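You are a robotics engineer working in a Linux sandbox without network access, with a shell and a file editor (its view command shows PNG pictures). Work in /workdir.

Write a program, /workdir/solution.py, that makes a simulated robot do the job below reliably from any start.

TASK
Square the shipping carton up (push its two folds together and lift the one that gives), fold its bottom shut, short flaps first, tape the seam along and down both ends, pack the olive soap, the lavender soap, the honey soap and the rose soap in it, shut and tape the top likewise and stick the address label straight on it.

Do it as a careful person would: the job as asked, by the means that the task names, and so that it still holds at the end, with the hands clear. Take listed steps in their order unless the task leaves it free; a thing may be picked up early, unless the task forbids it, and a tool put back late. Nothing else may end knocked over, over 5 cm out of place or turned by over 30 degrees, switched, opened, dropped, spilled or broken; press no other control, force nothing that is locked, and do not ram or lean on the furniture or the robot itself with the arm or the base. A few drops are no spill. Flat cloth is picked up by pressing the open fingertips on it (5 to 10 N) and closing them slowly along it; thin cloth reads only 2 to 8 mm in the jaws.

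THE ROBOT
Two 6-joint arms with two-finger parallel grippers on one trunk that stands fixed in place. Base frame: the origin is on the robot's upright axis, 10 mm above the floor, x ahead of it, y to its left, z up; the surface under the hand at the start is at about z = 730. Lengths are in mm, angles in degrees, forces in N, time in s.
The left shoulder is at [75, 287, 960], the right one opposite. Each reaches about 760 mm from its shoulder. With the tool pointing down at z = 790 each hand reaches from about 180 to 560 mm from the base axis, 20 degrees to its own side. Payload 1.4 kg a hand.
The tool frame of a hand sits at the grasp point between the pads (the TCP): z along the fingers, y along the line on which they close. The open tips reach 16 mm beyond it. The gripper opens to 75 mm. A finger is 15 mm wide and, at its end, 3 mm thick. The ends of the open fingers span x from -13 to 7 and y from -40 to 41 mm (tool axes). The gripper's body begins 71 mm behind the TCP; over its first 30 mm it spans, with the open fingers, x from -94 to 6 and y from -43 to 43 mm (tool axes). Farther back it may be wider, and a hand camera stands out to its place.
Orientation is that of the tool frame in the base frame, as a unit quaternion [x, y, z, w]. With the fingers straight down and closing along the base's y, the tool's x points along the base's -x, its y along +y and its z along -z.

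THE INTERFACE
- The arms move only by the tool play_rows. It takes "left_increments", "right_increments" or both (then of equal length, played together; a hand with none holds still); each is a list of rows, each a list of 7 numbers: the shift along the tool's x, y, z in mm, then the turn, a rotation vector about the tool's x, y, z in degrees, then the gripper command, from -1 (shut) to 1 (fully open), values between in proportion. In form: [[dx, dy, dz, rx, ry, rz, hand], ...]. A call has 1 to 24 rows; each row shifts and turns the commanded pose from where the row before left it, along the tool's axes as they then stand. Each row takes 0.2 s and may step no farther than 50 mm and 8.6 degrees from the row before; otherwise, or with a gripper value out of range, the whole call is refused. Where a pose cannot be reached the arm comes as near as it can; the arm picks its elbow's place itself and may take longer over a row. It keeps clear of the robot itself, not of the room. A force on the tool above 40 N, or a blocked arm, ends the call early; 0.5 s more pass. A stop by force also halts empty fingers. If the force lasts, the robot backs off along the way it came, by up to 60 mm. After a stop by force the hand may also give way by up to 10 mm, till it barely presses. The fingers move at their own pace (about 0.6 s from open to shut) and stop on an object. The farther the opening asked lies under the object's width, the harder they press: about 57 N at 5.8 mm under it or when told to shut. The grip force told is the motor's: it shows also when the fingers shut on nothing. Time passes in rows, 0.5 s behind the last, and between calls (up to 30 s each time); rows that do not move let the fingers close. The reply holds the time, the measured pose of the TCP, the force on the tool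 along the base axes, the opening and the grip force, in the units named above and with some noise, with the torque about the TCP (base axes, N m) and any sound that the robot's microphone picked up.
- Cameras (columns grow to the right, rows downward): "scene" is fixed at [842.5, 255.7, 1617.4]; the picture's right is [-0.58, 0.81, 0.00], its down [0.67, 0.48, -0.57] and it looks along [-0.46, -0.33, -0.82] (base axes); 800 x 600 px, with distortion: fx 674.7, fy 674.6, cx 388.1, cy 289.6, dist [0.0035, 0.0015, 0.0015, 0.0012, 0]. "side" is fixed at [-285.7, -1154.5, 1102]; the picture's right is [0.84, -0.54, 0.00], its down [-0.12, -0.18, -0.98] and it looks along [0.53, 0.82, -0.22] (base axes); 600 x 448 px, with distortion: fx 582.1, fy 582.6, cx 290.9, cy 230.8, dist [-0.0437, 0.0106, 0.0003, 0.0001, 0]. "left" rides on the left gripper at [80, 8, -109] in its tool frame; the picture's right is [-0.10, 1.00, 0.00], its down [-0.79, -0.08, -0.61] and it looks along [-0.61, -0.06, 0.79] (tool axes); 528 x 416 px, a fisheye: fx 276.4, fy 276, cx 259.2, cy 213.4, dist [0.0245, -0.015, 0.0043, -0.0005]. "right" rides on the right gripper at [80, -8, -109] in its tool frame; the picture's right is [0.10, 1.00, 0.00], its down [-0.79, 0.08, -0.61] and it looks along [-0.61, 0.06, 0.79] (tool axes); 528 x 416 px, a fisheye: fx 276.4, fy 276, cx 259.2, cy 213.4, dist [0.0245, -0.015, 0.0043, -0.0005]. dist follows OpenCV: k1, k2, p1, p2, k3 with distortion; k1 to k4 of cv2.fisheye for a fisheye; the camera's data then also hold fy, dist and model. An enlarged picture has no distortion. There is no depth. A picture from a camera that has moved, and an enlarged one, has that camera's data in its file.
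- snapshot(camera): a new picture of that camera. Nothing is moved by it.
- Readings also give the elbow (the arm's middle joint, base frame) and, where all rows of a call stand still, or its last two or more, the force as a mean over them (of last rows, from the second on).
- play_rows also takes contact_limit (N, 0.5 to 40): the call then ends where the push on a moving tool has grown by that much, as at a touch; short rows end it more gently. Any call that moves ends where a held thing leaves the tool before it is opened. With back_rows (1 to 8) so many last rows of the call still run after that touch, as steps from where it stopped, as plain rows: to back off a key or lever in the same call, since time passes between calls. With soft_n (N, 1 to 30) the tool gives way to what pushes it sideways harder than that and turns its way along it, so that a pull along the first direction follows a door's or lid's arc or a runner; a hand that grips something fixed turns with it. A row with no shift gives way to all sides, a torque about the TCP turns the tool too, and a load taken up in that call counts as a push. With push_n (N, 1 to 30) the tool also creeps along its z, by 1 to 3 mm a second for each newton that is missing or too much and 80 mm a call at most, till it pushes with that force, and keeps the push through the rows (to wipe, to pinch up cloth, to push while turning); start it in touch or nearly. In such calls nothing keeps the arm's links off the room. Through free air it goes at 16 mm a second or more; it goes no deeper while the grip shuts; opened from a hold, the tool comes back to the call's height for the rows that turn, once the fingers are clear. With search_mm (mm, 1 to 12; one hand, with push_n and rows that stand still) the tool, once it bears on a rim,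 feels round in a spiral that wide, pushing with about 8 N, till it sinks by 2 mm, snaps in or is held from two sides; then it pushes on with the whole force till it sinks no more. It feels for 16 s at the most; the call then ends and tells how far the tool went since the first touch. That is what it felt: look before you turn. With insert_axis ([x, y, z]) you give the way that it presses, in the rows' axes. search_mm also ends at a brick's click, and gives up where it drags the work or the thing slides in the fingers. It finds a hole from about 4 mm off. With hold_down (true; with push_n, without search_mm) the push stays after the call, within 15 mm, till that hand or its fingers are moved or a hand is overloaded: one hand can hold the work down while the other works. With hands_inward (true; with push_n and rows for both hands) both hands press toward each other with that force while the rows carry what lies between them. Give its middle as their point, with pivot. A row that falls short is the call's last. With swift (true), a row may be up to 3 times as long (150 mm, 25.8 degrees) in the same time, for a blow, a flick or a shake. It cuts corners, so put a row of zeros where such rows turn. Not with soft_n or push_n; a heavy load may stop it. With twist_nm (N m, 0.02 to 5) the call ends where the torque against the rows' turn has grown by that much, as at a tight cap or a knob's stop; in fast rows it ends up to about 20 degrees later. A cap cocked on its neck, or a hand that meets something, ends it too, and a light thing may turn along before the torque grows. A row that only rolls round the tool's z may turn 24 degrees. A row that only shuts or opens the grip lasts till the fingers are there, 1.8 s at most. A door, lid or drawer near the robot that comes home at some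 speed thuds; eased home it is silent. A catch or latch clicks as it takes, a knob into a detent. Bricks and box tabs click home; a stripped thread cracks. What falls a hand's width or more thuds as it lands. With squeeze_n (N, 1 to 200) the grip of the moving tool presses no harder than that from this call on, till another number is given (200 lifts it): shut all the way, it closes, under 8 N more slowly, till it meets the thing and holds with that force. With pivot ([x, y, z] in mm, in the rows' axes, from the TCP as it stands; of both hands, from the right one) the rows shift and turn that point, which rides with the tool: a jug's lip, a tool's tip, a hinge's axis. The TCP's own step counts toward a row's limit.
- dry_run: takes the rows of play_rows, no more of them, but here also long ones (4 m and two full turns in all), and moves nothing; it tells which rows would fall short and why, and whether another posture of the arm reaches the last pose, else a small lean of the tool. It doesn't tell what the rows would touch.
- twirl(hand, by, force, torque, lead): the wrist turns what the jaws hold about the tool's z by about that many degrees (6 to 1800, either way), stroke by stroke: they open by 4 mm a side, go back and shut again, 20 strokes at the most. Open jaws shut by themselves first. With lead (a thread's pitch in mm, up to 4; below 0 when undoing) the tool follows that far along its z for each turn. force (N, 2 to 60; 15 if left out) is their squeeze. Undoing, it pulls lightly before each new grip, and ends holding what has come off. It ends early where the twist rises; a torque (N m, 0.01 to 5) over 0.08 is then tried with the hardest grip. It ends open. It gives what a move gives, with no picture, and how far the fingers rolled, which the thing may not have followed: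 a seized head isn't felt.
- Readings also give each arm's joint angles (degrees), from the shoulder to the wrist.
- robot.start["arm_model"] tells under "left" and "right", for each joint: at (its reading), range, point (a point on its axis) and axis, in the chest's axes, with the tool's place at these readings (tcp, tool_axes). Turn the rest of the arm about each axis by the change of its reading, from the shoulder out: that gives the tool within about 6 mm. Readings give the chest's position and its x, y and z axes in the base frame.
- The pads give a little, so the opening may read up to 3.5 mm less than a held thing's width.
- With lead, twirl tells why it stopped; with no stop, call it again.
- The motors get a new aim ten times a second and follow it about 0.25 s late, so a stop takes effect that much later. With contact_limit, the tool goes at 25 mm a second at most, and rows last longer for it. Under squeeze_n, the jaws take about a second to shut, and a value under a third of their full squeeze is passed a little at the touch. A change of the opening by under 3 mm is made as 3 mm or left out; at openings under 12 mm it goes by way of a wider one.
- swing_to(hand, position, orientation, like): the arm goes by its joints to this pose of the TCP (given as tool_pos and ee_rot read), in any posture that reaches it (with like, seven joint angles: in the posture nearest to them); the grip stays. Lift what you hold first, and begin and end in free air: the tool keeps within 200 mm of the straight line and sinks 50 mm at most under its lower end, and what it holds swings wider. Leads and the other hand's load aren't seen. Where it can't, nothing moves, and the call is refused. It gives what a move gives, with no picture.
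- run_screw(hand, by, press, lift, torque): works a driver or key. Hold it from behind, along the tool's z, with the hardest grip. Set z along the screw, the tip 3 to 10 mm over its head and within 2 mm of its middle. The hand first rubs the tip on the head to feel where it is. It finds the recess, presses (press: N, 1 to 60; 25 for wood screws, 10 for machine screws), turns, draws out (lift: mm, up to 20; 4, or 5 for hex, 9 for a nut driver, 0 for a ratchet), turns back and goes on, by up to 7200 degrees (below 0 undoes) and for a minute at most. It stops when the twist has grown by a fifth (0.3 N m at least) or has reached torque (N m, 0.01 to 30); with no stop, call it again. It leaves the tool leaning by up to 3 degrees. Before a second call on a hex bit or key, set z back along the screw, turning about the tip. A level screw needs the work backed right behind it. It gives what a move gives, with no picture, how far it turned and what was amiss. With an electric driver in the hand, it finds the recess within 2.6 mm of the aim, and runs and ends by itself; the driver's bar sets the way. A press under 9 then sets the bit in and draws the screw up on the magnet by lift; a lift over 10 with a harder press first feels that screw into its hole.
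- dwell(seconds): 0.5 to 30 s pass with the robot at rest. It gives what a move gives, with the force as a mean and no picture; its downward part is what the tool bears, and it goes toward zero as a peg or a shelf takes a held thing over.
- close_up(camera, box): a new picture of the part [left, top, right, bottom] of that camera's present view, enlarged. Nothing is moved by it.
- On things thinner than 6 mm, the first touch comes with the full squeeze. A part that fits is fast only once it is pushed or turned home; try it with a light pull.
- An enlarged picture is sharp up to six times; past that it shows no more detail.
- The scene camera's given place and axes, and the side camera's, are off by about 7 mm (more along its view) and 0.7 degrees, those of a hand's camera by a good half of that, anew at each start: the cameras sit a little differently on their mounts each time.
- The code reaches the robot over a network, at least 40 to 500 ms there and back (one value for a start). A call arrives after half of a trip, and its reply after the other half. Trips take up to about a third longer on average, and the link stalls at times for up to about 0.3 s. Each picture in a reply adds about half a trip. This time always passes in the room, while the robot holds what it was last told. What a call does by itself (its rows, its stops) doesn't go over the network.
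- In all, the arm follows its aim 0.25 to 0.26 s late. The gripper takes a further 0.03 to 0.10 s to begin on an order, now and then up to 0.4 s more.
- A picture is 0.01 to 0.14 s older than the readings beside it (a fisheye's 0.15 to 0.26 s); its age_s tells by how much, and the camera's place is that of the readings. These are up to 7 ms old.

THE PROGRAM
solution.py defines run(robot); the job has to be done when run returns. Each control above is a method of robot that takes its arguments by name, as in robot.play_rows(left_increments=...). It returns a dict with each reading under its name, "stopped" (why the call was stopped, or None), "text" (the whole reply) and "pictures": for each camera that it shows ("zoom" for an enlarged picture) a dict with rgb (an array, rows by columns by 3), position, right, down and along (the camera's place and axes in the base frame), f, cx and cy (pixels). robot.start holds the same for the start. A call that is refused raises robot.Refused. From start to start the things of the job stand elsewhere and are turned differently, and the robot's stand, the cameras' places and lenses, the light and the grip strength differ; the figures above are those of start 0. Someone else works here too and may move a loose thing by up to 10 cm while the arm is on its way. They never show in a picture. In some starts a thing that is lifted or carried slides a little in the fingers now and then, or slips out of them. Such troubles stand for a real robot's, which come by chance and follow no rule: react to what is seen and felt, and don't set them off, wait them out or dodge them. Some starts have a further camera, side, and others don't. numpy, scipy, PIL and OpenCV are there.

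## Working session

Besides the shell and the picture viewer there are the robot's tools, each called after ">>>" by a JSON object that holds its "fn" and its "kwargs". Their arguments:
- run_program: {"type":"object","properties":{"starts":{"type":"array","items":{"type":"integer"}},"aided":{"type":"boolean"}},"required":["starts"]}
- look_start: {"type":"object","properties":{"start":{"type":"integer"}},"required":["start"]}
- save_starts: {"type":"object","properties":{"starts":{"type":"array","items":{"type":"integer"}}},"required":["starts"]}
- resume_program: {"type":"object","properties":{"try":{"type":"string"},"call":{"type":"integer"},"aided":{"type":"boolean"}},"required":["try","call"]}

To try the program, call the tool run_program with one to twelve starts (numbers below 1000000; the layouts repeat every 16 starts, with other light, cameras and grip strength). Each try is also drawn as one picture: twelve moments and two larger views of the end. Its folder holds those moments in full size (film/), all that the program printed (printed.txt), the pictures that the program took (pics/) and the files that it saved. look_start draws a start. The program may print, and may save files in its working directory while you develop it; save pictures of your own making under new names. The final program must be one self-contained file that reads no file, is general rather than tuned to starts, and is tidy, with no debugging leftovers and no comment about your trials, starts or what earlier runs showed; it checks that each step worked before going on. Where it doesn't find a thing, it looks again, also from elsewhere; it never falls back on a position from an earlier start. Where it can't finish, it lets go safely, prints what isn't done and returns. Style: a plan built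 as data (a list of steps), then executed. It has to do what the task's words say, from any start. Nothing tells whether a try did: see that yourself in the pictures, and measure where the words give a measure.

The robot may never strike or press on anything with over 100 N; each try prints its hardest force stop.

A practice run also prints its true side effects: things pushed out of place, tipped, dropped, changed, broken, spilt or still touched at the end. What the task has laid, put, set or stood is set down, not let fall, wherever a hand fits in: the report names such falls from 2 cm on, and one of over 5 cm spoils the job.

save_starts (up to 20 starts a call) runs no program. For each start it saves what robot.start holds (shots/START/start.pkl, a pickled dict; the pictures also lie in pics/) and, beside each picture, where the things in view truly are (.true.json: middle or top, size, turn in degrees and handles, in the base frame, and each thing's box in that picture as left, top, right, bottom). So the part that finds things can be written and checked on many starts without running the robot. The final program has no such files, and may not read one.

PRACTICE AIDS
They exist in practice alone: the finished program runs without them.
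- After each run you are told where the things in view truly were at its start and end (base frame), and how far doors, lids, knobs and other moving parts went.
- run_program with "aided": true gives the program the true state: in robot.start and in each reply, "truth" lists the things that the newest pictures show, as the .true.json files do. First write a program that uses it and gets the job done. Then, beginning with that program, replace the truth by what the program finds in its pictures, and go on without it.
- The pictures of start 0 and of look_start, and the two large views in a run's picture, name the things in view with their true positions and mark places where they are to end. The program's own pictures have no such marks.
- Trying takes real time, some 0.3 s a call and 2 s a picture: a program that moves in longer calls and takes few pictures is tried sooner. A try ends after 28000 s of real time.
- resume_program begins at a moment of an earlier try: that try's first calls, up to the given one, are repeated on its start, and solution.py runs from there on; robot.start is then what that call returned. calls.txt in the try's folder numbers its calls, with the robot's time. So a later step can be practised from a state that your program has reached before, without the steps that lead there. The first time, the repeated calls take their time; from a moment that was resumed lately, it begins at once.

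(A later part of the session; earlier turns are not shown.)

```bash
cd /workdir && cat dev/base.py dev/stand.py | head -220
```

```text
import pickle, time, os, sys, traceback
np.set_printoptions(precision=1, suppress=True, linewidth=200)
_LOG = open('log.txt', 'w') if not os.environ.get('OFFLINE') else sys.stdout
def log(*a):
    print(*a, file=_LOG); _LOG.flush()

class Spy:
    """dev wrapper: counts calls, keeps truth, saves debug pictures"""
    def __init__(s, robot):
        s.r=robot; s.start=robot.start; s.Refused=robot.Refused; s.n=0; s.T={}; s.k=0; s.cams={}; s.moved=-1; s.see(robot.start)
    def see(s,r):
        for t in r.get('truth',[]): s.T[t['name'].replace('shipping carton','').strip() or 'front wall']=dict(t,n=s.n)
    def __getattr__(s,name):
        def call(**kw):
            s.n+=1; r=getattr(s.r,name)(**kw); s.see(r)
            if name=='play_rows': s.moved=s.n
            if name in('play_rows','dwell'):
                extra=[l for l in r['text'].split('\n') if not l.startswith(('left_','right_','chest','time_s','left joints','right joints','stops so far','hardest'))]
                if extra and 'as much as was asked' not in extra[0]: log(f'  [{s.n}]',' / '.join(extra).replace(' hand out of reach, approached as far as the arm can',' SHORT').replace('the arm would meet the ','').replace('the force on the tool changed by as much as was asked','touch').split('; the commanded pose')[0][:150])
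            return r
        return call
    def zoom(s, cam, p, size, tag=''):
        if cam not in s.cams: s.cams[cam] = s.start['pictures'][cam] if cam in s.start['pictures'] else s.snapshot(camera=cam)['pictures'][cam]
        c = s.cams[cam]; d = np.asarray(p) - c['position']; z = d @ c['along']
        u, v = c['cx'] + c['f'] * (d @ c['right'])/z, c['cy'] + c['f'] * (d @ c['down'])/z; r = c['f'] * size / z / 2
        H,W=c['rgb'].shape[:2]; r=min(r,W/2-2); u=np.clip(u,r,W-r); v=np.clip(v,.75*r,H-.75*r)
        s.save(s.close_up(camera=cam,box=[int(a) for a in (u - r, v - .75 * r, u + r, v + .75 * r)])['pictures']['zoom']['rgb'],cam+'_'+tag)
    def save(s,rgb,tag):
        cv2.imwrite(f'{s.k:03d}_{tag}.png',rgb[...,::-1]); s.k+=1
    def carton(s, tag=''):
        f=s.T.get('front wall',{}); g=lambda n:f"{s.T[n]['now']:.0f}" if n in s.T and s.T[n]['n']>=s.n-1 else '?'
        log('  T',tag, *([I(f['centre']), f['yaw'], f['tilt']] if f.get('n',-9)>=s.n-1 else []),'W',g('left wall'),g('back wall'),*[e[0]+' '+','.join(g(f'{k} {e} flap') for k in ('left','right','front','back')) for e in ('bottom','top')])
def I(v): return ','.join(str(int(round(a))) for a in v)
def show(rig,tag,hs=SIDES):
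    log(f'[{rig.robot.n}]',tag,*[f"|{h[0]} {I(rig[h].pose[:3,3])} e{I(rig[h].read[:3,3]-rig[h].aim[:3,3])} {apart(rig[h].read,rig[h].aim)[1]:.0f}d F{I(rig[h].force)} M{I(rig[h].moment*100)} w{rig[h].width}" for h in ([hs] if isinstance(hs,str) else hs)])
def keep(rig,name,**more):
    rig.rest()
    pickle.dump(dict(hands={h:vars(rig[h]) for h in SIDES},zero=ZERO_ERRORS,table=rig.table,things=rig.things,T=rig.robot.T,cams=rig.robot.cams,n=rig.robot.n,**more),open(name+'.pkl','wb'))
def load(robot,path):
    d=pickle.load(open('/workdir/runs/'+path+'.pkl','rb')); spy=Spy(robot); spy.T={**d['T'],**spy.T}; spy.n=d['n']; spy.cams=d['cams']; rig=Rig(spy)
    for h in SIDES: vars(rig[h]).update(d['hands'][h])
    ZERO_ERRORS.update(d.get('zero') or {h:d['hands'][h]['offsets'] for h in SIDES})
    if 'zero' not in d: JOINT_GIVE[:]=(0,.1,.1,.4,.4,.4); JOINT_PLAY[:]=0
    rig.table=d.get('table',733); rig.things=d.get('things',{})
    return rig,spy,d
tip=touching
def true_things(rig):
    for n,t in rig.robot.T.items():
        if 'soap' in n or 'feeder' in n:
            s=vec(*t['size'])/2; rig.things[n]=[block(pose(t['centre'],rotv(Z*t['yaw'])),-s,s)]
def box_frame(spy,zt=733):
    f=spy.T['front wall']; new=lambda n:spy.T[n]['n']>=spy.n-1
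    a,b=('front wall','back wall') if new('back wall') and new('front wall') else ('left wall','right wall')
    if not (new(a) and new(b)): log('  STALE')
    c=(vec(*spy.T[a]['centre'])+spy.T[b]['centre'])/2
    return pose((c[0],c[1],zt),rotv(Z*f['yaw']))

OFFLINE=bool(os.environ.get('OFFLINE')); PICS=True
def state_of(job): return dict({k:v for k,v in vars(job).items() if k not in('rig','scene')},scene={k:v for k,v in vars(job.scene).items() if k!='rig'})
def record(job,kind,views,**more):
    if OFFLINE: return
    spy=job.rig.robot; V=[]
    for v in views: d={k:a for k,a in vars(v).items() if k not in('tints','clear','sparse_rays')}; d['rgb']=cv2.imencode('.png',v.rgb)[1]; V.append(d)
    pickle.dump(dict(kind=kind,views=V,T={n:t for n,t in spy.T.items() if t['n']>spy.moved},allT=spy.T,state=state_of(job),zero=ZERO_ERRORS,table=job.rig.table,things=job.rig.things,hands={h:vars(job.rig[h]) for h in SIDES},**more),open(f'rec_{spy.n:04d}_{kind}.pkl','wb'))
JOB=[None]
def rel(A,B): T=inv(A)@B; return I([*T[:2,3],wrap(heading(T[:3,0]),180)])
def log_fit(scene,name,views,near,place,shown,amiss):
    if near is not None: record(JOB[0],name,views,near=near,place=place); log(f'  [{scene.rig.robot.n}] {name} {views[-1].side[0]} d {rel(near,place)} q {shown*100:.0f}/{amiss*100:.0f}')
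    elif shown<.38 or amiss>.1: log('  weak',name,round(shown,2),round(amiss,2))
def log_carton(job,views,state,shown,amiss,worked):
    record(job,'carton',views,got=state,worked=worked); old=job.lying if job.box is None else job.box; spy=job.rig.robot; T={n:t for n,t in spy.T.items() if t['n']>spy.moved}; tr=''
    if job.box is None: tr=[T[n]['now'] for n in('left wall','right wall') if n in T][:1]
    else:
        tr=['?']*4
        for n,t in T.items():
            if ('bottom' if job.rim>130 else 'top')+' flap' in n: tr[int(round(heading(apply(inv(state[0]),t['pivot']))/90))%4]=f"{t['now']:.0f}"
        tr=','.join(tr)+f' sh {state[2]:.0f}/'+''.join([f"{T[n]['now']:.0f}" for n in('left wall','right wall') if n in T][:1])
    log(f'  [{spy.n}] carton {views[-1].side[0]} {I(state[0][:2,3])},{heading(state[0][:3,0]):.0f} d {rel(old,state[0])} a {I(np.ravel(state[1]))} true {tr} q {shown*100:.0f}/{amiss*100:.0f}')
def log_held(job,view,values,shown,amiss):
    record(job,'held',[view]); log(f'  [{job.rig.robot.n}] held',I(10*values),f'q {shown*100:.0f}/{amiss*100:.0f}')
def log_roller(job,top,stops):
    h=job.rig['right']; p=apply(h.pose@h.held,ROLLER)
    if len(stops)>1: log('   roller',I(apply(inv(top),p)-(stops[-1][0],0,stops[-1][1])),'at',I(stops[-1]))
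    if len(stops)==2: DEV(job,'roll',(),p,380)
def DEV(job,tag,hs=(),p=None,size=480,cam='scene'):
    rig=job.rig
    if OFFLINE: return
    if hs: show(rig,tag,hs)
    if PICS and job.lying is not None: rig.robot.zoom(cam,(apply(job.lying,(60,0,60)) if job.box is None else apply(job.box,(0,0,job.rim))) if p is None else p,size,tag.split()[0])
def keep_job(job,name): keep(job.rig,name,state=state_of(job))
def load_job(robot,path):
    rig,spy,d=load(robot,path); z=dict(ZERO_ERRORS); job=Job(spy); ZERO_ERRORS.update(z); job.rig=job.scene.rig=rig; st=dict(d['state']); vars(job.scene).update(st.pop('scene')); vars(job).update(st); return job
def dev_run(robot,first=0,last=99,path=None,tries=1,resume=()):
    if robot.start['time_s']>1:
        def miss(p): d=pickle.load(open(f'/workdir/runs/{p[0]}/s{p[1]}.pkl','rb')); return sum(np.linalg.norm(d['hands'][h]['read'][:3,3]-robot.start[h+'_tool_pos']) for h in SIDES)
        path,first=min(resume,key=miss)
    job=JOB[0]=load_job(robot,f'{path}/s{first}') if path else Job(Spy(robot))
    for k,(what,do,*args) in list(enumerate(PLAN))[first:last]:
        if k>first: keep_job(job,f's{k}')
        log(f'#{k} [{job.rig.robot.n}] {job.rig.reply["time_s"]:.0f}s',what)
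        for job.attempt in range(tries):
            try: do(job,*args); break
            except Trouble as e: log('TROUBLE',e)
            except Exception: log(traceback.format_exc()[-900:]); return
        else: DEV(job,'fail'); return
    keep_job(job,f's{k+1}'); log(f'#{k+1} [{job.rig.robot.n}] end')
```

```bash
cd /workdir && cat src/b_rig.py src/e_job.py
```

```text
# ---------------------------------------------------------------- the robot

FELL_SHORT = r"(left|right) hand out of reach.*?row (\d+).*?short by ([\d.]+) mm and ([\d.]+) degrees"


def camera_pose(picture):
    R = np.column_stack([picture["right"], picture["down"], picture["along"]])
    return pose(picture["position"], Rotation.from_matrix(R).as_matrix())


class View:
    """A picture together with the place and lens of its camera."""

    def __init__(self, picture, place):
        self.rgb = np.ascontiguousarray(picture["rgb"])
        self.place = place
        self.focal = vec(picture["f"], picture.get("fy", picture["f"]))
        self.centre = vec(picture["cx"], picture["cy"])
        self.fisheye = picture.get("model") == "fisheye"
        self.dist = picture.get("dist")

    def stretch(self, t):
        k = self.dist
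        return 1 + t**2 * (k[0] + t**2 * (k[1] + t**2 * (k[2] + t**2 * k[3])))

    def project(self, points):
        p = apply(inv(self.place), points)
        if self.fisheye:
            r = np.maximum(np.hypot(p[..., 0], p[..., 1]), 1e-9)
            t = np.minimum(np.arctan2(r, p[..., 2]), 1.7)
            scale = t * self.stretch(t) / r
        else:
            scale = 1 / np.maximum(p[..., 2], 1.0)
        return p[..., :2] * scale[..., None] * self.focal + self.centre

    def own_rays(self, pixels):
        a = (np.asarray(pixels, float) - self.centre) / self.focal
        r = np.maximum(np.linalg.norm(a, axis=-1, keepdims=True), 1e-9)
        t = np.arctan(r)
        if self.fisheye:
            for _ in range(8):
                t = r / self.stretch(t)
        return np.concatenate([a / r * np.sin(t), np.cos(t)], axis=-1)

    def rays(self, pixels):
        return self.own_rays(pixels) @ self.place[:3, :3].T

    def on_level(self, pixels, z):
        d = self.rays(pixels)
        return self.place[:3, 3] + d * (z - self.place[2, 3]) / np.minimum(d[..., 2:], -1e-3)

    def sample(self, points, image=None):
        """Colours (or another layer's values) seen at a 2-D array of points; zero outside the picture."""
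        uv = self.project(points).astype(np.float32)
        return cv2.remap(self.rgb if image is None else image, uv[..., 0], uv[..., 1], cv2.INTER_LINEAR)


class Hand:
    """One arm: what it was last told, and how its true pose differs from the motors' readings."""

    def __init__(self, side, reading):
        self.side = side
        ZERO_ERRORS[side] = np.zeros(6)
        self.mount = None
        self.mount_error = self.base_error = np.eye(4)
        self.note(reading)
        self.aim, self.astray = self.read, False
        self.pressing_at = None
        self.opening = self.width
        self.release()

    def take(self, name, held, weight, middle, balls):
        """Note a thing in the fingers: its pose in the tool's axes, and its weight, middle and bulk in its own."""
        self.holds, self.held = name, held
        self.burden = (weight * Z, apply(held, middle))
        self.load = np.c_[apply(held, balls[:, :3]), balls[:, 3]]

    def release(self):
        self.take(None, np.eye(4), 0, TIP, NO_LOAD)

    def note(self, reading):
        side = self.side
        self.joints = joints_read(side, reading)
        self.read = forward(side, self.joints)
        self.read[:3, 3] = reading[side + "_tool_pos"]
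        self.force = vec(*reading.get(side + "_mean force", reading[side + "_wrist_force"]))
        self.moment = vec(*reading[side + "_moment"])
        self.width = reading[side + "_gripper_width"]

    def row(self, A, B):
        step = inv(A) @ B
        return [float(v) for v in (*step[:3, 3], *logr(step[:3, :3]), np.clip(self.opening / 37.5 - 1, -1, 1))]

    def to_true(self, T):
        q = inverse(self.side, T)[0]
        return self.base_error @ forward(self.side, q + ZERO_ERRORS[self.side] + sag(self.side, q))

    def to_read(self, T):
        q = inverse(self.side, inv(self.base_error) @ T)[0] - ZERO_ERRORS[self.side]
        return forward(self.side, np.clip(q - sag(self.side, q), JOINT_LOW - 1, JOINT_HIGH + 1))

    @property
    def pose(self):
        return self.to_true(self.read)

    @property
    def goal(self):
        return self.to_true(self.aim) if self.pressing_at is None else self.pressing_at


class Rig:
    """Moves the hands through true poses, round what is known to stand on the table, and takes pictures."""

    def __init__(self, robot):
        self.robot = robot
        self.hands = {side: Hand(side, robot.start) for side in SIDES}
        self.reply = robot.start
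        self.table = 740.0
        self.things = {}

    def __getitem__(self, side):
        return self.hands[side]

    def note(self, reply):
        self.reply = reply
        for hand in self.hands.values():
            hand.note(reply)

    def solids(self, *without):
        return [BEAM, MAST] + [solid for name, own in self.things.items() if name not in without for solid in own]

    def room(self, side, *without, more=()):
        """What one hand has to keep clear of: the table, the things on it and the other arm."""
        other = self[OTHER[side]]
        return Room(self.table, self.solids(*without) + list(more), bulk(other.side, other.joints, other.load))

    def move(self, paths, speed=150.0, spin=40.0, push=None, **options):
        """Take each hand through its poses (mm and degrees a second), exerting the forces in push on the way.

        Tells whether it ended at a touch that was asked for; any other stop is a trouble."""
        hands, ahead = [self[side] for side in paths], []
        for hand in hands:
            path = np.reshape(paths[hand.side], (-1, 4, 4))
            hand.pressing_at = path[-1]
            forces, at = (push or {}).get(hand.side, (np.zeros(3), TIP))
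            ahead.append([hand.to_read(lean(hand.side, T, [(F, at), hand.burden]))
                          for T, F in zip(path, np.broadcast_to(forces, (len(path), 3)))])
        ahead = [[own[min(k, len(own) - 1)] for own in ahead] for k in range(max(map(len, ahead)))]
        stuck = 0
        while ahead:
            aims = [[hand.aim for hand in hands]]
            for target in ahead:
                legs = list(zip(aims[-1], target))
                spans = np.array([apart(*leg) for leg in legs]) / (0.2 * min(speed, 240), 0.2 * min(spin, 42))
                n = max(1, math.ceil(spans.max() - 1e-6))
                aims += [[blend(*leg, (i + 1) / n) for leg in legs] for i in range(n)]
            done, short = self.play(hands, aims[:25], options)
            if self.reply["stopped"]:
                check("contact_limit" in options, self.reply["stopped"])
                return True
            ahead = aims[done + 1:]
            if short:
                ahead, stuck = ahead[2:] or ahead[-1:], stuck + 1
                check(stuck < 7, "an arm cannot follow its way")
        return False

    def play(self, hands, aims, options):
        """One call. Tells how many rows were played, and whether the last of them fell short."""
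        parts = list(zip(*aims))
        rows = {hand.side + "_increments": [hand.row(A, B) for A, B in zip(part, part[1:])] for hand, part in zip(hands, parts)}
        self.note(self.robot.play_rows(**rows, **options))
        short = {side: rest for side, *rest in re.findall(FELL_SHORT, self.reply["text"])}
        done = max((int(row) for row, *_ in short.values()), default=len(aims) - 1)
        for hand, part in zip(hands, parts):
            hand.aim = part[done]
            if self.reply["stopped"]:
                hand.aim = self.nearest(part, hand.read) if "contact_limit" in options else hand.read
                hand.pressing_at = None
            elif hand.side in short:
                missing = vec(*short[hand.side][1:]).sum() / (sum(apart(part[done - 1], part[done])) + 1e-6)
                hand.aim, hand.astray = blend(part[done], part[done - 1], min(missing, 1)), True
        return done, bool(short)

    @staticmethod
    def nearest(part, T):
        between = [blend(A, B, s) for A, B in zip(part, part[1:]) for s in np.linspace(0, 1, 12)]
        return min(between, key=lambda A: sum(apart(A, T)))

    def swing(self, goals, **options):
        """Go through the poses by the joints."""
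        stages = {side: inverse(side, np.array([self[side].goal, *np.reshape(T, (-1, 4, 4))]))[0]
                  for side, T in goals.items()}
        paths = {side: [] for side in goals}
        for k in range(min(map(len, stages.values())) - 1):
            n, worst = 1, 1.0
            while worst >= 1:
                n = math.ceil(n * worst)
                legs = {side: forward(side, np.linspace(q[k], q[k + 1], n + 1)) for side, q in stages.items()}
                worst = max((vec(*apart(A, B)) / (45, 8)).max() for leg in legs.values() for A, B in zip(leg, leg[1:]))
            for side, leg in legs.items():
                paths[side] += list(leg[1:])
        return self.move(paths, **{"speed": 240, "spin": 42, **options})

    def travel(self, side, T, *without):
        """Go to a pose in free air by a way that is clear."""
        hand = self[side]
        self.swing({side: self.room(side, *without).route(side, hand.goal, T, max(hand.opening, hand.width), hand.load)})
        if hand.astray:
            check(apart(hand.pose, T)[0] < 40, f"the {side} hand has not got where it should")
            with suppress(self.robot.Refused):
                self.note(self.robot.swing_to(hand=side, position=hand.aim[:3, 3].tolist(), like=joints_told(side, hand.joints),
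                                              orientation=Rotation.from_matrix(hand.aim[:3, :3]).as_quat().tolist()))
                hand.astray = False

    def feel_table(self, side, T):
        """Lower a hand that is over a pose in which it should just touch; tells how much higher it does."""
        hand = self[side]
        for _ in range(4):
            touched = self.move({side: shift(0, 0, -14) @ T}, speed=20, contact_limit=4)
            if not touched or hand.pose[2, 3] < T[2, 3] + 6:
                break
        return hand.pose[2, 3] - T[2, 3]

    def ease_off(self, *sides):
        self.move({side: self[side].goal for side in sides}, speed=80)

    def grip(self, openings, squeeze=200):
        for side, opening in openings.items():
            self[side].opening = opening
        rows = {side + "_increments": [self[side].row(np.eye(4), np.eye(4))] * 2 for side in openings}
        self.note(self.robot.play_rows(**rows, squeeze_n=squeeze))

    def rest(self, seconds=0.5):
        self.note(self.robot.dwell(seconds=seconds))

    def look(self, side, box=None):
        if box is None:
            picture = self.robot.snapshot(camera=side)["pictures"][side]
        else:
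            picture = self.robot.close_up(camera=side, box=[int(v) for v in box])["pictures"]["zoom"]
        hand = self[side]
        read = camera_pose(picture) @ inv(hand.mount)
        view = View(picture, hand.to_true(read) @ hand.mount @ hand.mount_error)
        view.side, view.read = side, read
        view.arms = {own.side: (own.joints, own.width, own.load) for own in self.hands.values()}
        return view


# ---------------------------------------------------------------- what is known of the work

SIGHTS = np.array([turn(Z, way) @ turn(X, -90 - steep) @ turn(Z, roll) @ shift(0, 0, -1) @ turn(X, -14)
                   for way in range(0, 360, 15) for steep in (30, 42, 54, 66, 78) for roll in range(-90, 91, 30)])
RESTS = np.array([(out, back, 110, 65, 0, 0) for out in (0, -20, 15, -40) for back in (-20, -35)])  # the right arm's


class Job:
    def __init__(self, robot):
        self.rig = Rig(robot)
        self.scene = Scene(self.rig)
        self.lying, self.shear = None, 2
        self.box, self.rim, self.flaps = None, None, [0, 0, 0, 0]
        self.sites, self.gun_home, self.packed, self.attempt = {}, None, [], 0

    def look(self, side):
        view, hand = self.rig.look(side), self.rig[side]
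        note_robot(view, hand.mount @ hand.mount_error)
        view.tints = tints(view, self.scene.casts[side])
        return view

    def sight(self, side, points, steep, far, earlier, toward):
        """The best pose from which a hand's camera sees some points, and how much it is disliked."""
        rig, hand, room = self.rig, self.rig[side], self.rig.room(side)
        cameras = np.concatenate([SIGHTS] * 3)
        reach = np.repeat(vec(1, 0.85, 1.2) * far, len(SIGHTS))
        dislike = np.abs(np.degrees(np.arcsin(cameras[:, 2, 3])) - steep) / 4 + np.abs(reach - far) / 40
        dislike -= 25 * cameras[:, :3, 3] @ toward
        cameras[:, :3, 3] = points.mean(0) + cameras[:, :3, 3] * reach[:, None]
        poses = cameras @ inv(hand.mount)
        q, margin = inverse(side, poses)
        q, poses, eyes, dislike = (a[margin > 4] for a in (q, poses, cameras[:, :3, 3], dislike))
        if not len(q):
            return np.inf, side, None
        screens = [solid for own in rig.things.values() if distance(points, own).min() > 12 for solid in own]
        unseen = hidden(eyes, points, room.other) | (entry(eyes[:, None], points - eyes[:, None], screens) < 1)
        clearance = room.clearance(side, q, 75, hand.load)
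        dislike += np.abs(q - hand.joints).max(1) / 30 + 20 * unseen.mean(1) + np.maximum(0, 45 - clearance) / 3
        dislike += 1000 * (clearance < 12) + sum(15 * step(np.linalg.norm(eyes - view.place[:3, 3], axis=1), 250, 50)
                                                 for view in earlier)
        return dislike.min(), side, poses[dislike.argmin()]

    def watch(self, sides, points, steep=60, far=380, earlier=(), toward=(0, 0, 0)):
        """A picture of some points by one of the given hands, from elsewhere than some earlier ones."""
        rig = self.rig
        sights = [self.sight(side, np.array(points), steep, far, earlier, vec(*toward)) for side in sides]
        dislike, side, T = min(sights, key=lambda sight: sight[0])
        check(dislike < 500, "no camera gets a good view")
        rig.travel(side, T)
        if rig[side].opening < 70 and not rig[side].holds:
            rig.grip({side: 75})
        rig.rest()
        return self.look(side)

    def free(self, side, coming=()):
        """Take a hand up and out of the other's way, also of some poses that the other is going to take."""
        rig, hand, other = self.rig, self.rig[side], self.rig[OTHER[side]]
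        poses = forward(side, RESTS * (1 if side == "right" else vec(-1, 1, 1, 1, 1, 1)))
        centres, radii = sweep(other.side, [other.pose, *coming], other.load)
        marks = sum(Room(rig.table, rig.solids(), (centres, radii + margin)).ease(side, poses[:, None], 75, hand.load)
                    for margin in (0, 50))
        rest = poses[(marks - np.arange(len(poses))).argmax()]
        if sum(apart(rest, hand.goal)) > 5:
            rig.travel(side, rest)

    def approach(self, paths, opening):
        """Bring hands to the beginnings of their paths; any other hand gets out of the way."""
        rig = self.rig
        for side in SIDES:
            other = OTHER[side]
            if side not in paths or other in paths and rig.room(other, *rig.things).ease(other, [paths[other][:1]])[0] < 15:
                self.free(side, paths[other])
        rig.grip(opening if isinstance(opening, dict) else dict.fromkeys(paths, opening))
        for side, path in paths.items():
            rig.travel(side, path[0])

    def either_hand(self, paths, what, opening, dislike, without=()):
        """The hand and the number of the path that are easiest, of some paths at the carton."""
        room = Room(self.rig.table, self.rig.solids("carton", *without))
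        marks = np.array([room.ease(side, paths, opening) for side in SIDES])
        check(marks.max() > (1 if without else -6), f"no hand has a clear way to {what}")
        side, k = np.unravel_index(np.where(marks < 1, marks - 999, marks - dislike).argmax(), marks.shape)
        return SIDES[side], k

    def see(self, name, sides=SIDES):
        """Find a rigid thing again: where it last was, then from elsewhere, then all over the table."""
        scene, views = self.scene, []
        points = np.vstack([corners(solid) for solid in moved(KINDS[name].solids, scene[name])])
        for far in (330, 400):
            views.append(self.watch(sides, points, 68, far, views))
            if scene.find(name, views, scene[name]):
                return
        views += [self.watch(SIDES, [(450, y, self.rig.table)], 66, 420) for y in (250, 0, -250, -500)]
        check(scene.find(name, views), f"the {name} is not to be seen")

    def hover(self, side, name, grasp, opening):
        """Go over a thing, ready to take it, and see from there that it still lies where it did."""
        rig, scene, before = self.rig, self.scene, self.scene[name]
        rig[side].opening = opening
        rig.travel(side, shift(0, 0, 60) @ before @ grasp)
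        rig.rest()
        check(scene.find(name, [self.look(side)], before), f"the {name} is no longer under the hand")
        if name in SOAP_HUES and apart(before, scene[name])[1] > 90:
            scene.note(name, scene[name] @ turn(Z, 180))
        gap, angle = apart(before, scene[name])
        check(gap < 15 and angle < 10, f"the {name} has been moved")

    def note_tube(self, lying, shear):
        self.lying, self.shear = lying, shear
        self.rig.things["carton"] = tube_solids(lying, shear)

    def note_box(self, box=None, flaps=None, shear=None):
        self.box = self.box if box is None else box
        self.flaps = self.flaps if flaps is None else list(flaps)
        self.shear = shear or self.shear
        self.rig.things["carton"] = carton_solids(self.box, self.rim, self.flaps, self.shear)

    def see_carton(self, sides=SIDES, worked=(), doubt=lambda: False):
        """Find the carton again, lying or standing, and the angles of the flaps that were worked on."""
        views = []
        for allowed in (0.12, 0.2, 0.3):
            before = self.lying if self.box is None else self.box
            if self.box is None:
                points = np.vstack([corners(solid) for solid in tube_solids(self.lying, self.shear)])
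                views.append(self.watch(sides, points, 55, 420, views, -0.4 * self.lying[:3, 1]))
            else:
                self.note_box()
                points = apply(self.box, [(x, y, self.rim) for x in (-110, 0, 110) for y in (-75, 75)])
                views.append(self.watch(sides, points, earlier=views))
            layers = self.scene.layers("carton", views, card_look, points.mean(0))
            if self.box is None:
                *state, shown, amiss = fit_tube(views, layers, self.lying, self.shear)
                log_carton(self, views, state, shown, amiss, worked)
                self.note_tube(*state)
            else:
                *state, shown, amiss = fit_box(views, layers, self.box, self.rim, self.flaps, self.shear, worked)
                log_carton(self, views, state, shown, amiss, worked)
                self.note_box(*state)
            surprise = vec(*apart(before, state[0])) @ (1, 2) > 60 or len(views) == 1 and doubt()
            if shown > 0.4 and amiss < allowed * shown and not surprise:
                return views
        raise Trouble("the carton is not to be made out")
```

```bash
cd /workdir && cat src/d_see.py src/dd_things.py
```

```text
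# ---------------------------------------------------------------- seeing

CUBE = np.array(list(product((-1, 1), repeat=3)), float)


def step(value, low, high):
    return np.clip((value - low) / (high - low), 0, 1)


def corners(solid):
    return apply(inv(solid[0]), CUBE * solid[1])


def moved(solids, place):
    return [(inside @ inv(place), half) for inside, half in solids]


def entry(eye, rays, solids):
    """After how many of their lengths rays first meet one of the solids."""
    first = np.full(rays.shape[:-1], np.inf)
    for inside, half in solids:
        start, along = apply(inside, eye), 1 / (rays @ inside[:3, :3].T + 1e-12)
        near, far = (-start * along - half * np.abs(along)).max(-1), (-start * along + half * np.abs(along)).min(-1)
        first = np.where((near < far) & (far > 0), np.minimum(first, near), first)
    return first


def tints(view, cast):
    """Redness, yellowness and brightness of each pixel, all against the bare table's."""
    light = np.log(cv2.GaussianBlur(view.rgb.astype(np.float32), (0, 0), 0.6) + 10)
    unclipped = step(light.max(-1), 5.58, 5.5)
    red, yellow = (light[..., k] - light[..., k + 1] - cast[k] * unclipped for k in (0, 1))
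    table = light[..., 1][(view.clear > 0.9) & (red + yellow < -0.03) & (red < 0.03)]
    return red, yellow, light[..., 1] - (np.percentile(table, 60) if table.size > 500 else 4.8)


def colour_cast(views, table):
    """By how much a camera shows the table redder and yellower than it is."""
    points = grid(np.arange(400, 650, 8), np.arange(-450, 300, 8), table)
    seen = np.vstack([np.stack([view.sample(points, tint) for tint in tints(view, (0, 0))], -1)
                      [view.sample(points, view.clear) > 0.9] for view in views])
    warmth = seen[:, 0] + seen[:, 1]
    return np.median(seen[warmth < np.percentile(warmth, 15) + 0.08, :2], axis=0) - (-0.04, -0.11)


def card_look(red, yellow, bright):
    shade = np.clip(bright, -0.6, 0)
    return 2 * step(red + yellow + 0.3 * shade, 0.05, 0.28) * step(yellow + 0.1 * shade, 0.02, 0.12) * step(red, -0.05, 0) - 1


def soap_look(red, yellow, bright):
    shade = np.minimum(bright, 0)
    return 2 * np.maximum.reduce([step(red + 0.3 * shade, 0.03, 0.12), step(yellow + 0.3 * shade, 0.02, 0.2),
                                  step(red - yellow, 0.17, 0.27), step(bright, 0.3, 0.6)]) - 1


def paper_look(red, yellow, bright):
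    return (2 * step(bright, 0.1, 0.5) - 1) * step(np.maximum(red, yellow), 0.14, 0.07)


def red_look(red, yellow, bright):
    own = step(red - np.abs(yellow), 0.1, 0.35)
    return own - (1 - own) * step(yellow, 0.25, 0.1)


def roll_look(red, yellow, bright):
    return 2 * np.maximum(step(red + yellow, 0.1, 0.45), step(bright, 0.4, 0.7)) - 1


def table_look(red, yellow, bright):
    return 2 * step(red + yellow, 0.08, -0.06) - 1


def note_robot(view, mount):
    """Mark the pixels that the robot itself does not fill."""
    size = view.rgb.shape[1::-1]
    eye, tool = view.place[:3, 3], view.place @ inv(mount)
    view.sparse_rays = view.rays(grid(np.arange(1.5, size[0], 4), np.arange(1.5, size[1], 4), 0)[..., :2].swapaxes(0, 1))
    joints, _, load = view.arms[OTHER[view.side]]
    centres, radii = bulk(OTHER[view.side], joints, load)
    clear = ~hidden(eye, eye + 2000 * view.sparse_rays.reshape(-1, 3), (centres, radii + 12))
    clear = clear.reshape(view.sparse_rays.shape[:2]) & np.isinf(entry(eye, view.sparse_rays, [BEAM]))
    clear &= np.isinf(entry(eye, view.sparse_rays, [block(tool, (-100, -92, -220), (14, 92, -61))]))
    clear &= view.sparse_rays @ view.place[:3, 2] > cs(60)
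    view.clear = cv2.resize(clear.astype(np.float32), size)
    half = view.arms[view.side][1] / 2
    for s in (-1, 1):
        finger = [(x, s * (half + y), z) for x, thickness, z in (*FINGER, (8, 38, -64)) for y in (0, thickness)]
        outline = cv2.convexHull(view.project(apply(tool, finger)).astype(np.int32))
        cv2.polylines(cv2.fillConvexPoly(view.clear, outline, 0), [outline], True, 0, int(view.focal[0] / 40))


def evidence(view, look, others=(), middle=None, inland=None):
    """For each pixel: 1 where a thing shows, -1 where it surely is not, 0 where something else may hide it."""
    layer = (look(*view.tints) * view.clear).astype(np.float32)
    eye, rays = view.place[:3, 3], view.sparse_rays
    met = entry(eye, rays, [(inside, half + 3) for inside, half in others])
    seen = np.isinf(met) if middle is None else met > np.linalg.norm(middle - eye)
    plain = np.isinf(met) if inland is None else np.isinf(met) & inland(eye, rays)
    seen, plain = (cv2.resize(mask.astype(np.float32), layer.shape[::-1]) for mask in (seen, plain))
    return seen * np.minimum(layer, layer * (0.3 + 0.7 * plain))


def from_above(views, layers, points):
    """The evidence of several views at a grid of points, the nearer and steeper ones counting more."""
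    total, weights = 0, 0.03
    for view, layer in zip(views, layers):
        away = points - view.place[:3, 3]
        weight = 300 * np.abs(away[..., 2]) / (away**2).sum(-1)
        total, weights = total + weight * view.sample(points, layer), weights + weight * view.sample(points, view.clear)
    return (total / weights).astype(np.float32)


def search(views, shapes, heights, table, area=((100, 1000), (-800, 650)), yaws=range(0, 360, 10), cell=5.0):
    """The pose on the table at which cuts through a thing take in most evidence; shapes pairs layers with solids."""
    reach = int(max(np.linalg.norm(corners(solid)[:, :2], axis=1).max() for _, own in shapes for solid in own) / cell) + 1
    xs, ys = (np.arange(low - reach * cell, high + reach * cell, cell) for low, high in area)
    offsets = cell * np.arange(-reach, reach + 1)
    scores = np.zeros((len(yaws), len(xs), len(ys)))
    for (layers, solids), height in product(shapes, heights):
        seen = from_above(views, layers, grid(xs, ys, table + height))
        for k, yaw in enumerate(yaws):
            cut = step(distance(grid(offsets, offsets, height) @ rotv(Z * yaw), solids), cell / 2, -cell / 2)
            scores[k] += cv2.filter2D(seen, -1, cut, borderType=cv2.BORDER_CONSTANT)
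    scores = scores[:, reach:-reach, reach:-reach]
    k, i, j = np.unravel_index(scores.argmax(), scores.shape)
    return pose((xs[i + reach], ys[j + reach], table), rotv(Z * yaws[k]))


class Window:
    """A view's evidence round one point, without the lens's distortion."""

    def __init__(self, view, layer, middle, radius):
        self.eye = view.place[:3, 3]
        far = np.linalg.norm(middle - self.eye)
        self.axes = axes(middle - self.eye, view.place[:3, 1])
        wide = min(radius / far, 1.2)
        self.half = int(np.clip(1.5 * view.focal[0] * wide, 30, 170))
        self.focal = self.half / wide
        offsets = np.arange(-self.half, self.half + 1)
        self.layer = view.sample(self.eye + grid(offsets, offsets, self.focal).swapaxes(0, 1) @ self.axes.T, layer)
        self.weight = 300 * far / self.focal**2  # a cell's area, counted more from close by
        self.far = far

    def cover(self, parts):
        """The evidence inside the outline of some convex parts, each given by its corners."""
        mask = np.zeros(self.layer.shape, np.uint8)
        for part in parts:
            p = (part - self.eye) @ self.axes
            uv = 16 * (self.half + self.focal * p[:, :2] / np.maximum(p[:, 2:], 10))
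            cv2.fillConvexPoly(mask, cv2.convexHull(uv.astype(np.int32)), 1, shift=4)
        return self.layer[mask.view(bool)]

    def telling(self, parts):
        return np.abs(np.append(self.cover(parts), 0)).mean()**3 / self.far


def climb(score, start, steps, rounds=6):
    """The best values near a start, found in ever finer steps."""
    best, most = vec(*start), score(vec(*start))
    single = np.eye(len(best))
    tries = [s * d for d in single for s in (1, -1)]
    tries += [s * single[i] + t * single[j] for i in range(min(len(best), 4)) for j in range(i) for s in (1, -1) for t in (1, -1)]
    for size in 0.5 ** np.arange(rounds):
        for _ in range(15):
            before = most
            for way in tries:
                values = best + size * way * steps
                if (got := score(values)) > most:
                    best, most = values, got
            if most == before:
                break
    return best


def fit(views, layers, shape, start, steps, margin=50, stiffness=0.0):
    """Bring a thing's outline onto the evidence. shape gives, for some values, the convex parts that go with each
    set of layers. Tells the values and the shares of the outline that speak for and against them."""
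    points = np.vstack([part for parts in shape(vec(*start)) for part in parts])
    middle = (points.min(0) + points.max(0)) / 2
    radius = np.linalg.norm(points - middle, axis=1).max() + margin
    windows = [[Window(view, layer, middle, radius) for view, layer in zip(views, own)] for own in layers]

    def covers(values):
        return [[w.weight * w.cover(parts) for w in own] for own, parts in zip(windows, shape(values))]

    telling = np.argsort([-w.telling(shape(vec(*start))[0]) for w in windows[0]])[:7]
    windows = [[own[k] for k in telling] for own in windows]
    values = climb(lambda v: sum(cover.sum() for own in covers(v) for cover in own) - np.abs(stiffness * (v - start)).sum(),
                   start, steps)
    inside = np.concatenate([[0]] + [w.cover(parts) for own, parts in zip(windows, shape(values)) for w in own])
    return values, np.mean(np.maximum(inside, 0)), np.mean(inside < -0.5)


def without_edges(view, solids):
    """The clear pixels of a view, but for those along the edges that some solids show."""
    eye, mask = view.place[:3, 3], view.clear.copy()
    points = np.vstack([np.linspace(own[a], own[a | bit], 60) for own in map(corners, solids)
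                        for a in range(8) for bit in (1, 2, 4) if not a & bit])
    for u, v in view.project(points[entry(eye, points - eye, solids) > 0.98]):
        cv2.circle(mask, (round(u), round(v)), 4, 0, -1)
    return mask


def edge_support(view, mask, edges, solids):
    """The length of some edges along which the picture shows a step or a line, less some for where it shows none."""
    eye = view.place[:3, 3]
    points = np.linspace(edges[:, 0], edges[:, 1], 14, axis=1)[:, 1:-1]
    along = edges[:, 1:] - edges[:, :1]
    across = np.cross(points - eye, along)
    length = np.linalg.norm(across, axis=-1) / np.linalg.norm(points - eye, axis=-1)
    across /= np.linalg.norm(across, axis=-1, keepdims=True)
    a, b, c = (view.sample(points + d * across, view.tints[2]) for d in (-4, 0, 4))
    strength = step(np.abs(a - c) + 0.5 * np.abs(b - (a + c) / 2), 0.02, 0.3)
    shown = view.sample(points, mask) * (entry(eye, points - eye, solids) > 0.98)
    return ((strength - 0.3) * shown * length).mean(1).sum()


def slid(place, values):
    return place @ pose((*values[:2], 0), rotv(Z * values[2]))


def settle(views, shapes, place):
    """The pose near a given one at which a rigid thing fits best, and the shares for and against it."""
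    parts = [np.array([corners(solid) for solid in solids]) for _, solids in shapes]
    values, shown, amiss = fit(views, [layers for layers, _ in shapes],
                               lambda v: [apply(slid(place, v), own) for own in parts], (0, 0, 0), (6, 6, 4))
    return slid(place, values), shown, amiss


def table_corner(views, table, things):
    """The table's near left corner: x runs inland from its front edge, y outward over its left edge."""
    layers = [evidence(view, table_look, things) for view in views]
    cell, best = 5.0, (-np.inf, None)
    xs, ys = np.arange(-100, 900, cell), np.arange(-700, 1000, cell)
    seen = from_above(views, layers, grid(xs, ys, table))
    for yaw in np.arange(-40, 40, 0.5):
        points = grid(xs, ys, table) @ rotv(Z * yaw).T
        at = ((points[..., :2] - (xs[0], ys[0])) / cell).astype(np.float32)
        turned = cv2.remap(seen, at[..., 1], at[..., 0], cv2.INTER_LINEAR)
        band = np.r_[-np.ones(8), 0, np.ones(8)]
        front = cv2.filter2D(turned, -1, band[:, None]).cumsum(1)
        left = cv2.filter2D(turned, -1, -band[None])[::-1].cumsum(0)[::-1]
        if (front + left).max() > best[0]:
            best = ((front + left).max(), pose(points.reshape(-1, 3)[(front + left).argmax()], rotv(Z * yaw)))
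    return best[1]


# ---------------------------------------------------------------- the things on the table
# Each has a frame on the table's top.

HERE = np.eye(4)


def drum(middle, radius, low, high):
    return [block(pose((*middle, 0), rotv(Z * a)), (-radius, -0.26 * radius, low), (radius, 0.26 * radius, high))
            for a in range(0, 180, 30)]


# The flat carton: the origin lies under the middle of its lower long wall, x points to the fold that gives.
FLAT = [block(HERE, (-111, -121, 0), (261, 121, 10))]
# The tape gun: the origin lies under its handle, x points to the roller.
GUN_RED = [block(HERE, (-74, -11.5, 13), (51, 11.5, 45))] + drum((115, 25), 36, 49, 55)
GUN_ROLL = drum((115, 25), 54, 5, 53)
GUN = [GUN_RED[0], block(HERE, (55, -31, 0), (170, 80, 55)), block(HERE, (170, -46, 0), (233, 14, 55))]
# The label: x runs along it toward the feeder's back; its first 24 mm hang free.
LABEL = [block(HERE, (-45, -30, 74.5), (45, 30, 75.5))]
FEEDER = LABEL + [block(HERE, (-14, -59, 0), (92, 59, 75)), block(HERE, (-22, -50, 70), (-14, 50, 75))]
LEAFLET = [block(turn(Z, way) @ shift(-96, 0, 0) @ turn(Y, 20), (0, -210, 0), (5, 210, 282)) for way in (0, 180)]
SOAP = [block(HERE, (-44, -26.5, 0), (44, 26.5, 33))]
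SOAP_HUES = {"olive": 103, "lavender": -64, "honey": 83, "rose": -8}
WALLS = [block(HERE, (-900, 0, -700), (1500, 400, 1500)), block(HERE, (840, -1500, -700), (1500, 0, 1500))]


class Kind:
    """How a rigid thing looks: pairs of a colour and the solids that have it, where to cut them, how they may be turned."""

    def __init__(self, solids, looks, heights, yaws, least=0.35):
        self.solids, self.looks, self.heights, self.yaws = solids, looks, heights, yaws
        self.least = least  # the share of it that has to show


KINDS = {
    "leaflet": Kind(LEAFLET, [(paper_look, LEAFLET[:1])], (10, 70, 130, 190, 250), range(-60, 61, 4), 0.15),
    "carton": Kind(FLAT, [(card_look, FLAT)], (6,), range(-150, 30, 5)),
    "gun": Kind(GUN, [(red_look, GUN_RED), (roll_look, GUN_ROLL)], (35, 51), range(0, 360, 10)),
    "label": Kind(FEEDER, [(paper_look, LABEL)], (75,), range(-90, 90, 10)),
    **{name: Kind(SOAP, [(soap_look, SOAP)], (8, 28), range(-90, 90, 10)) for name in SOAP_HUES},
}


def soap_hue(views, soap):
    ends = apply(soap, grid((-38, -30, 30, 38), (-16, 0, 16), 26))
    colour = np.zeros(2)
    for view in views:
        sure = view.sample(ends, view.clear) * (view.place[2, 3] - soap[2, 3])**2 / apart(view.place, soap)[0]**3
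        colour += [(view.sample(ends, tint) * sure).sum() for tint in view.tints[:2]]
    return heading(colour)


class Scene:
    """Where the things lie, as last seen."""

    def __init__(self, rig):
        self.rig, self.places, self.corner, self.casts = rig, {}, None, {}

    def __getitem__(self, name):
        return self.places[name]

    def note(self, name, place, solids=None):
        self.places[name] = place
        self.rig.things[name] = moved(solids or KINDS[name].solids, place)

    def forget(self, name):
        self.rig.things.pop(name, None)

    def inland(self, points):
        """How far points lie inside the table's edges."""
        p = apply(inv(self.corner), points)
        return np.minimum.reduce([p[..., 0], 840 - p[..., 0], -p[..., 1], 1390 + p[..., 1]])

    def on_table(self, eye, rays):
        return self.inland(eye + rays * (self.rig.table - eye[2]) / np.minimum(rays[..., 2:], -1e-3)) > 8

    def layers(self, name, views, look, middle=None):
        others = [solid for other, own in self.rig.things.items() if other not in (name, "walls") for solid in own]
        return [evidence(view, look, others, middle, self.on_table) for view in views]

    def find_table(self, views):
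        self.casts = {side: colour_cast([view for view in views if view.side == side], self.rig.table) for side in SIDES}
        for view in views:
            view.tints = tints(view, self.casts[view.side])
        self.corner = table_corner(views, self.rig.table, [])
        self.note("walls", self.corner, WALLS)

    def place_of(self, name, views, near):
        kind, where = KINDS[name], {}
        middle = None if near is None else near[:3, 3] + kind.heights[0] * Z
        shapes = [(self.layers(name, views, look, middle), solids) for look, solids in kind.looks]
        if near is not None:
            where["area"] = np.add.outer(near[:2, 3], (-130, 130))
            place, shown, amiss = settle(views, shapes, near)
        if near is None or shown < 0.6 or amiss > 0.04:
            place, shown, amiss = settle(views, shapes, search(views, shapes, kind.heights, self.rig.table, yaws=kind.yaws, **where))
        log_fit(self, name, views, near, place, shown, amiss)
        return place if shown > kind.least and amiss < 0.2 * shown else None

    def which_soap(self, hue, sought):
        """Of two soaps that are much alike, it is rather the one that is sought or has not been seen yet."""
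        return min(SOAP_HUES, key=lambda name: abs(wrap(SOAP_HUES[name] - hue)) - 25 * (name == sought) - 25 * (name not in self.places))

    def find(self, name, views, near=None):
        """Note where a thing is, anywhere or near a pose; tells whether it was found."""
        for _ in SOAP_HUES:
            place = self.place_of(name, views, near)
            if place is None:
                break
            found = self.which_soap(soap_hue(views, place), name) if name in SOAP_HUES else name
            self.note(found, place)
            if found == name:
                return True
        return False
```

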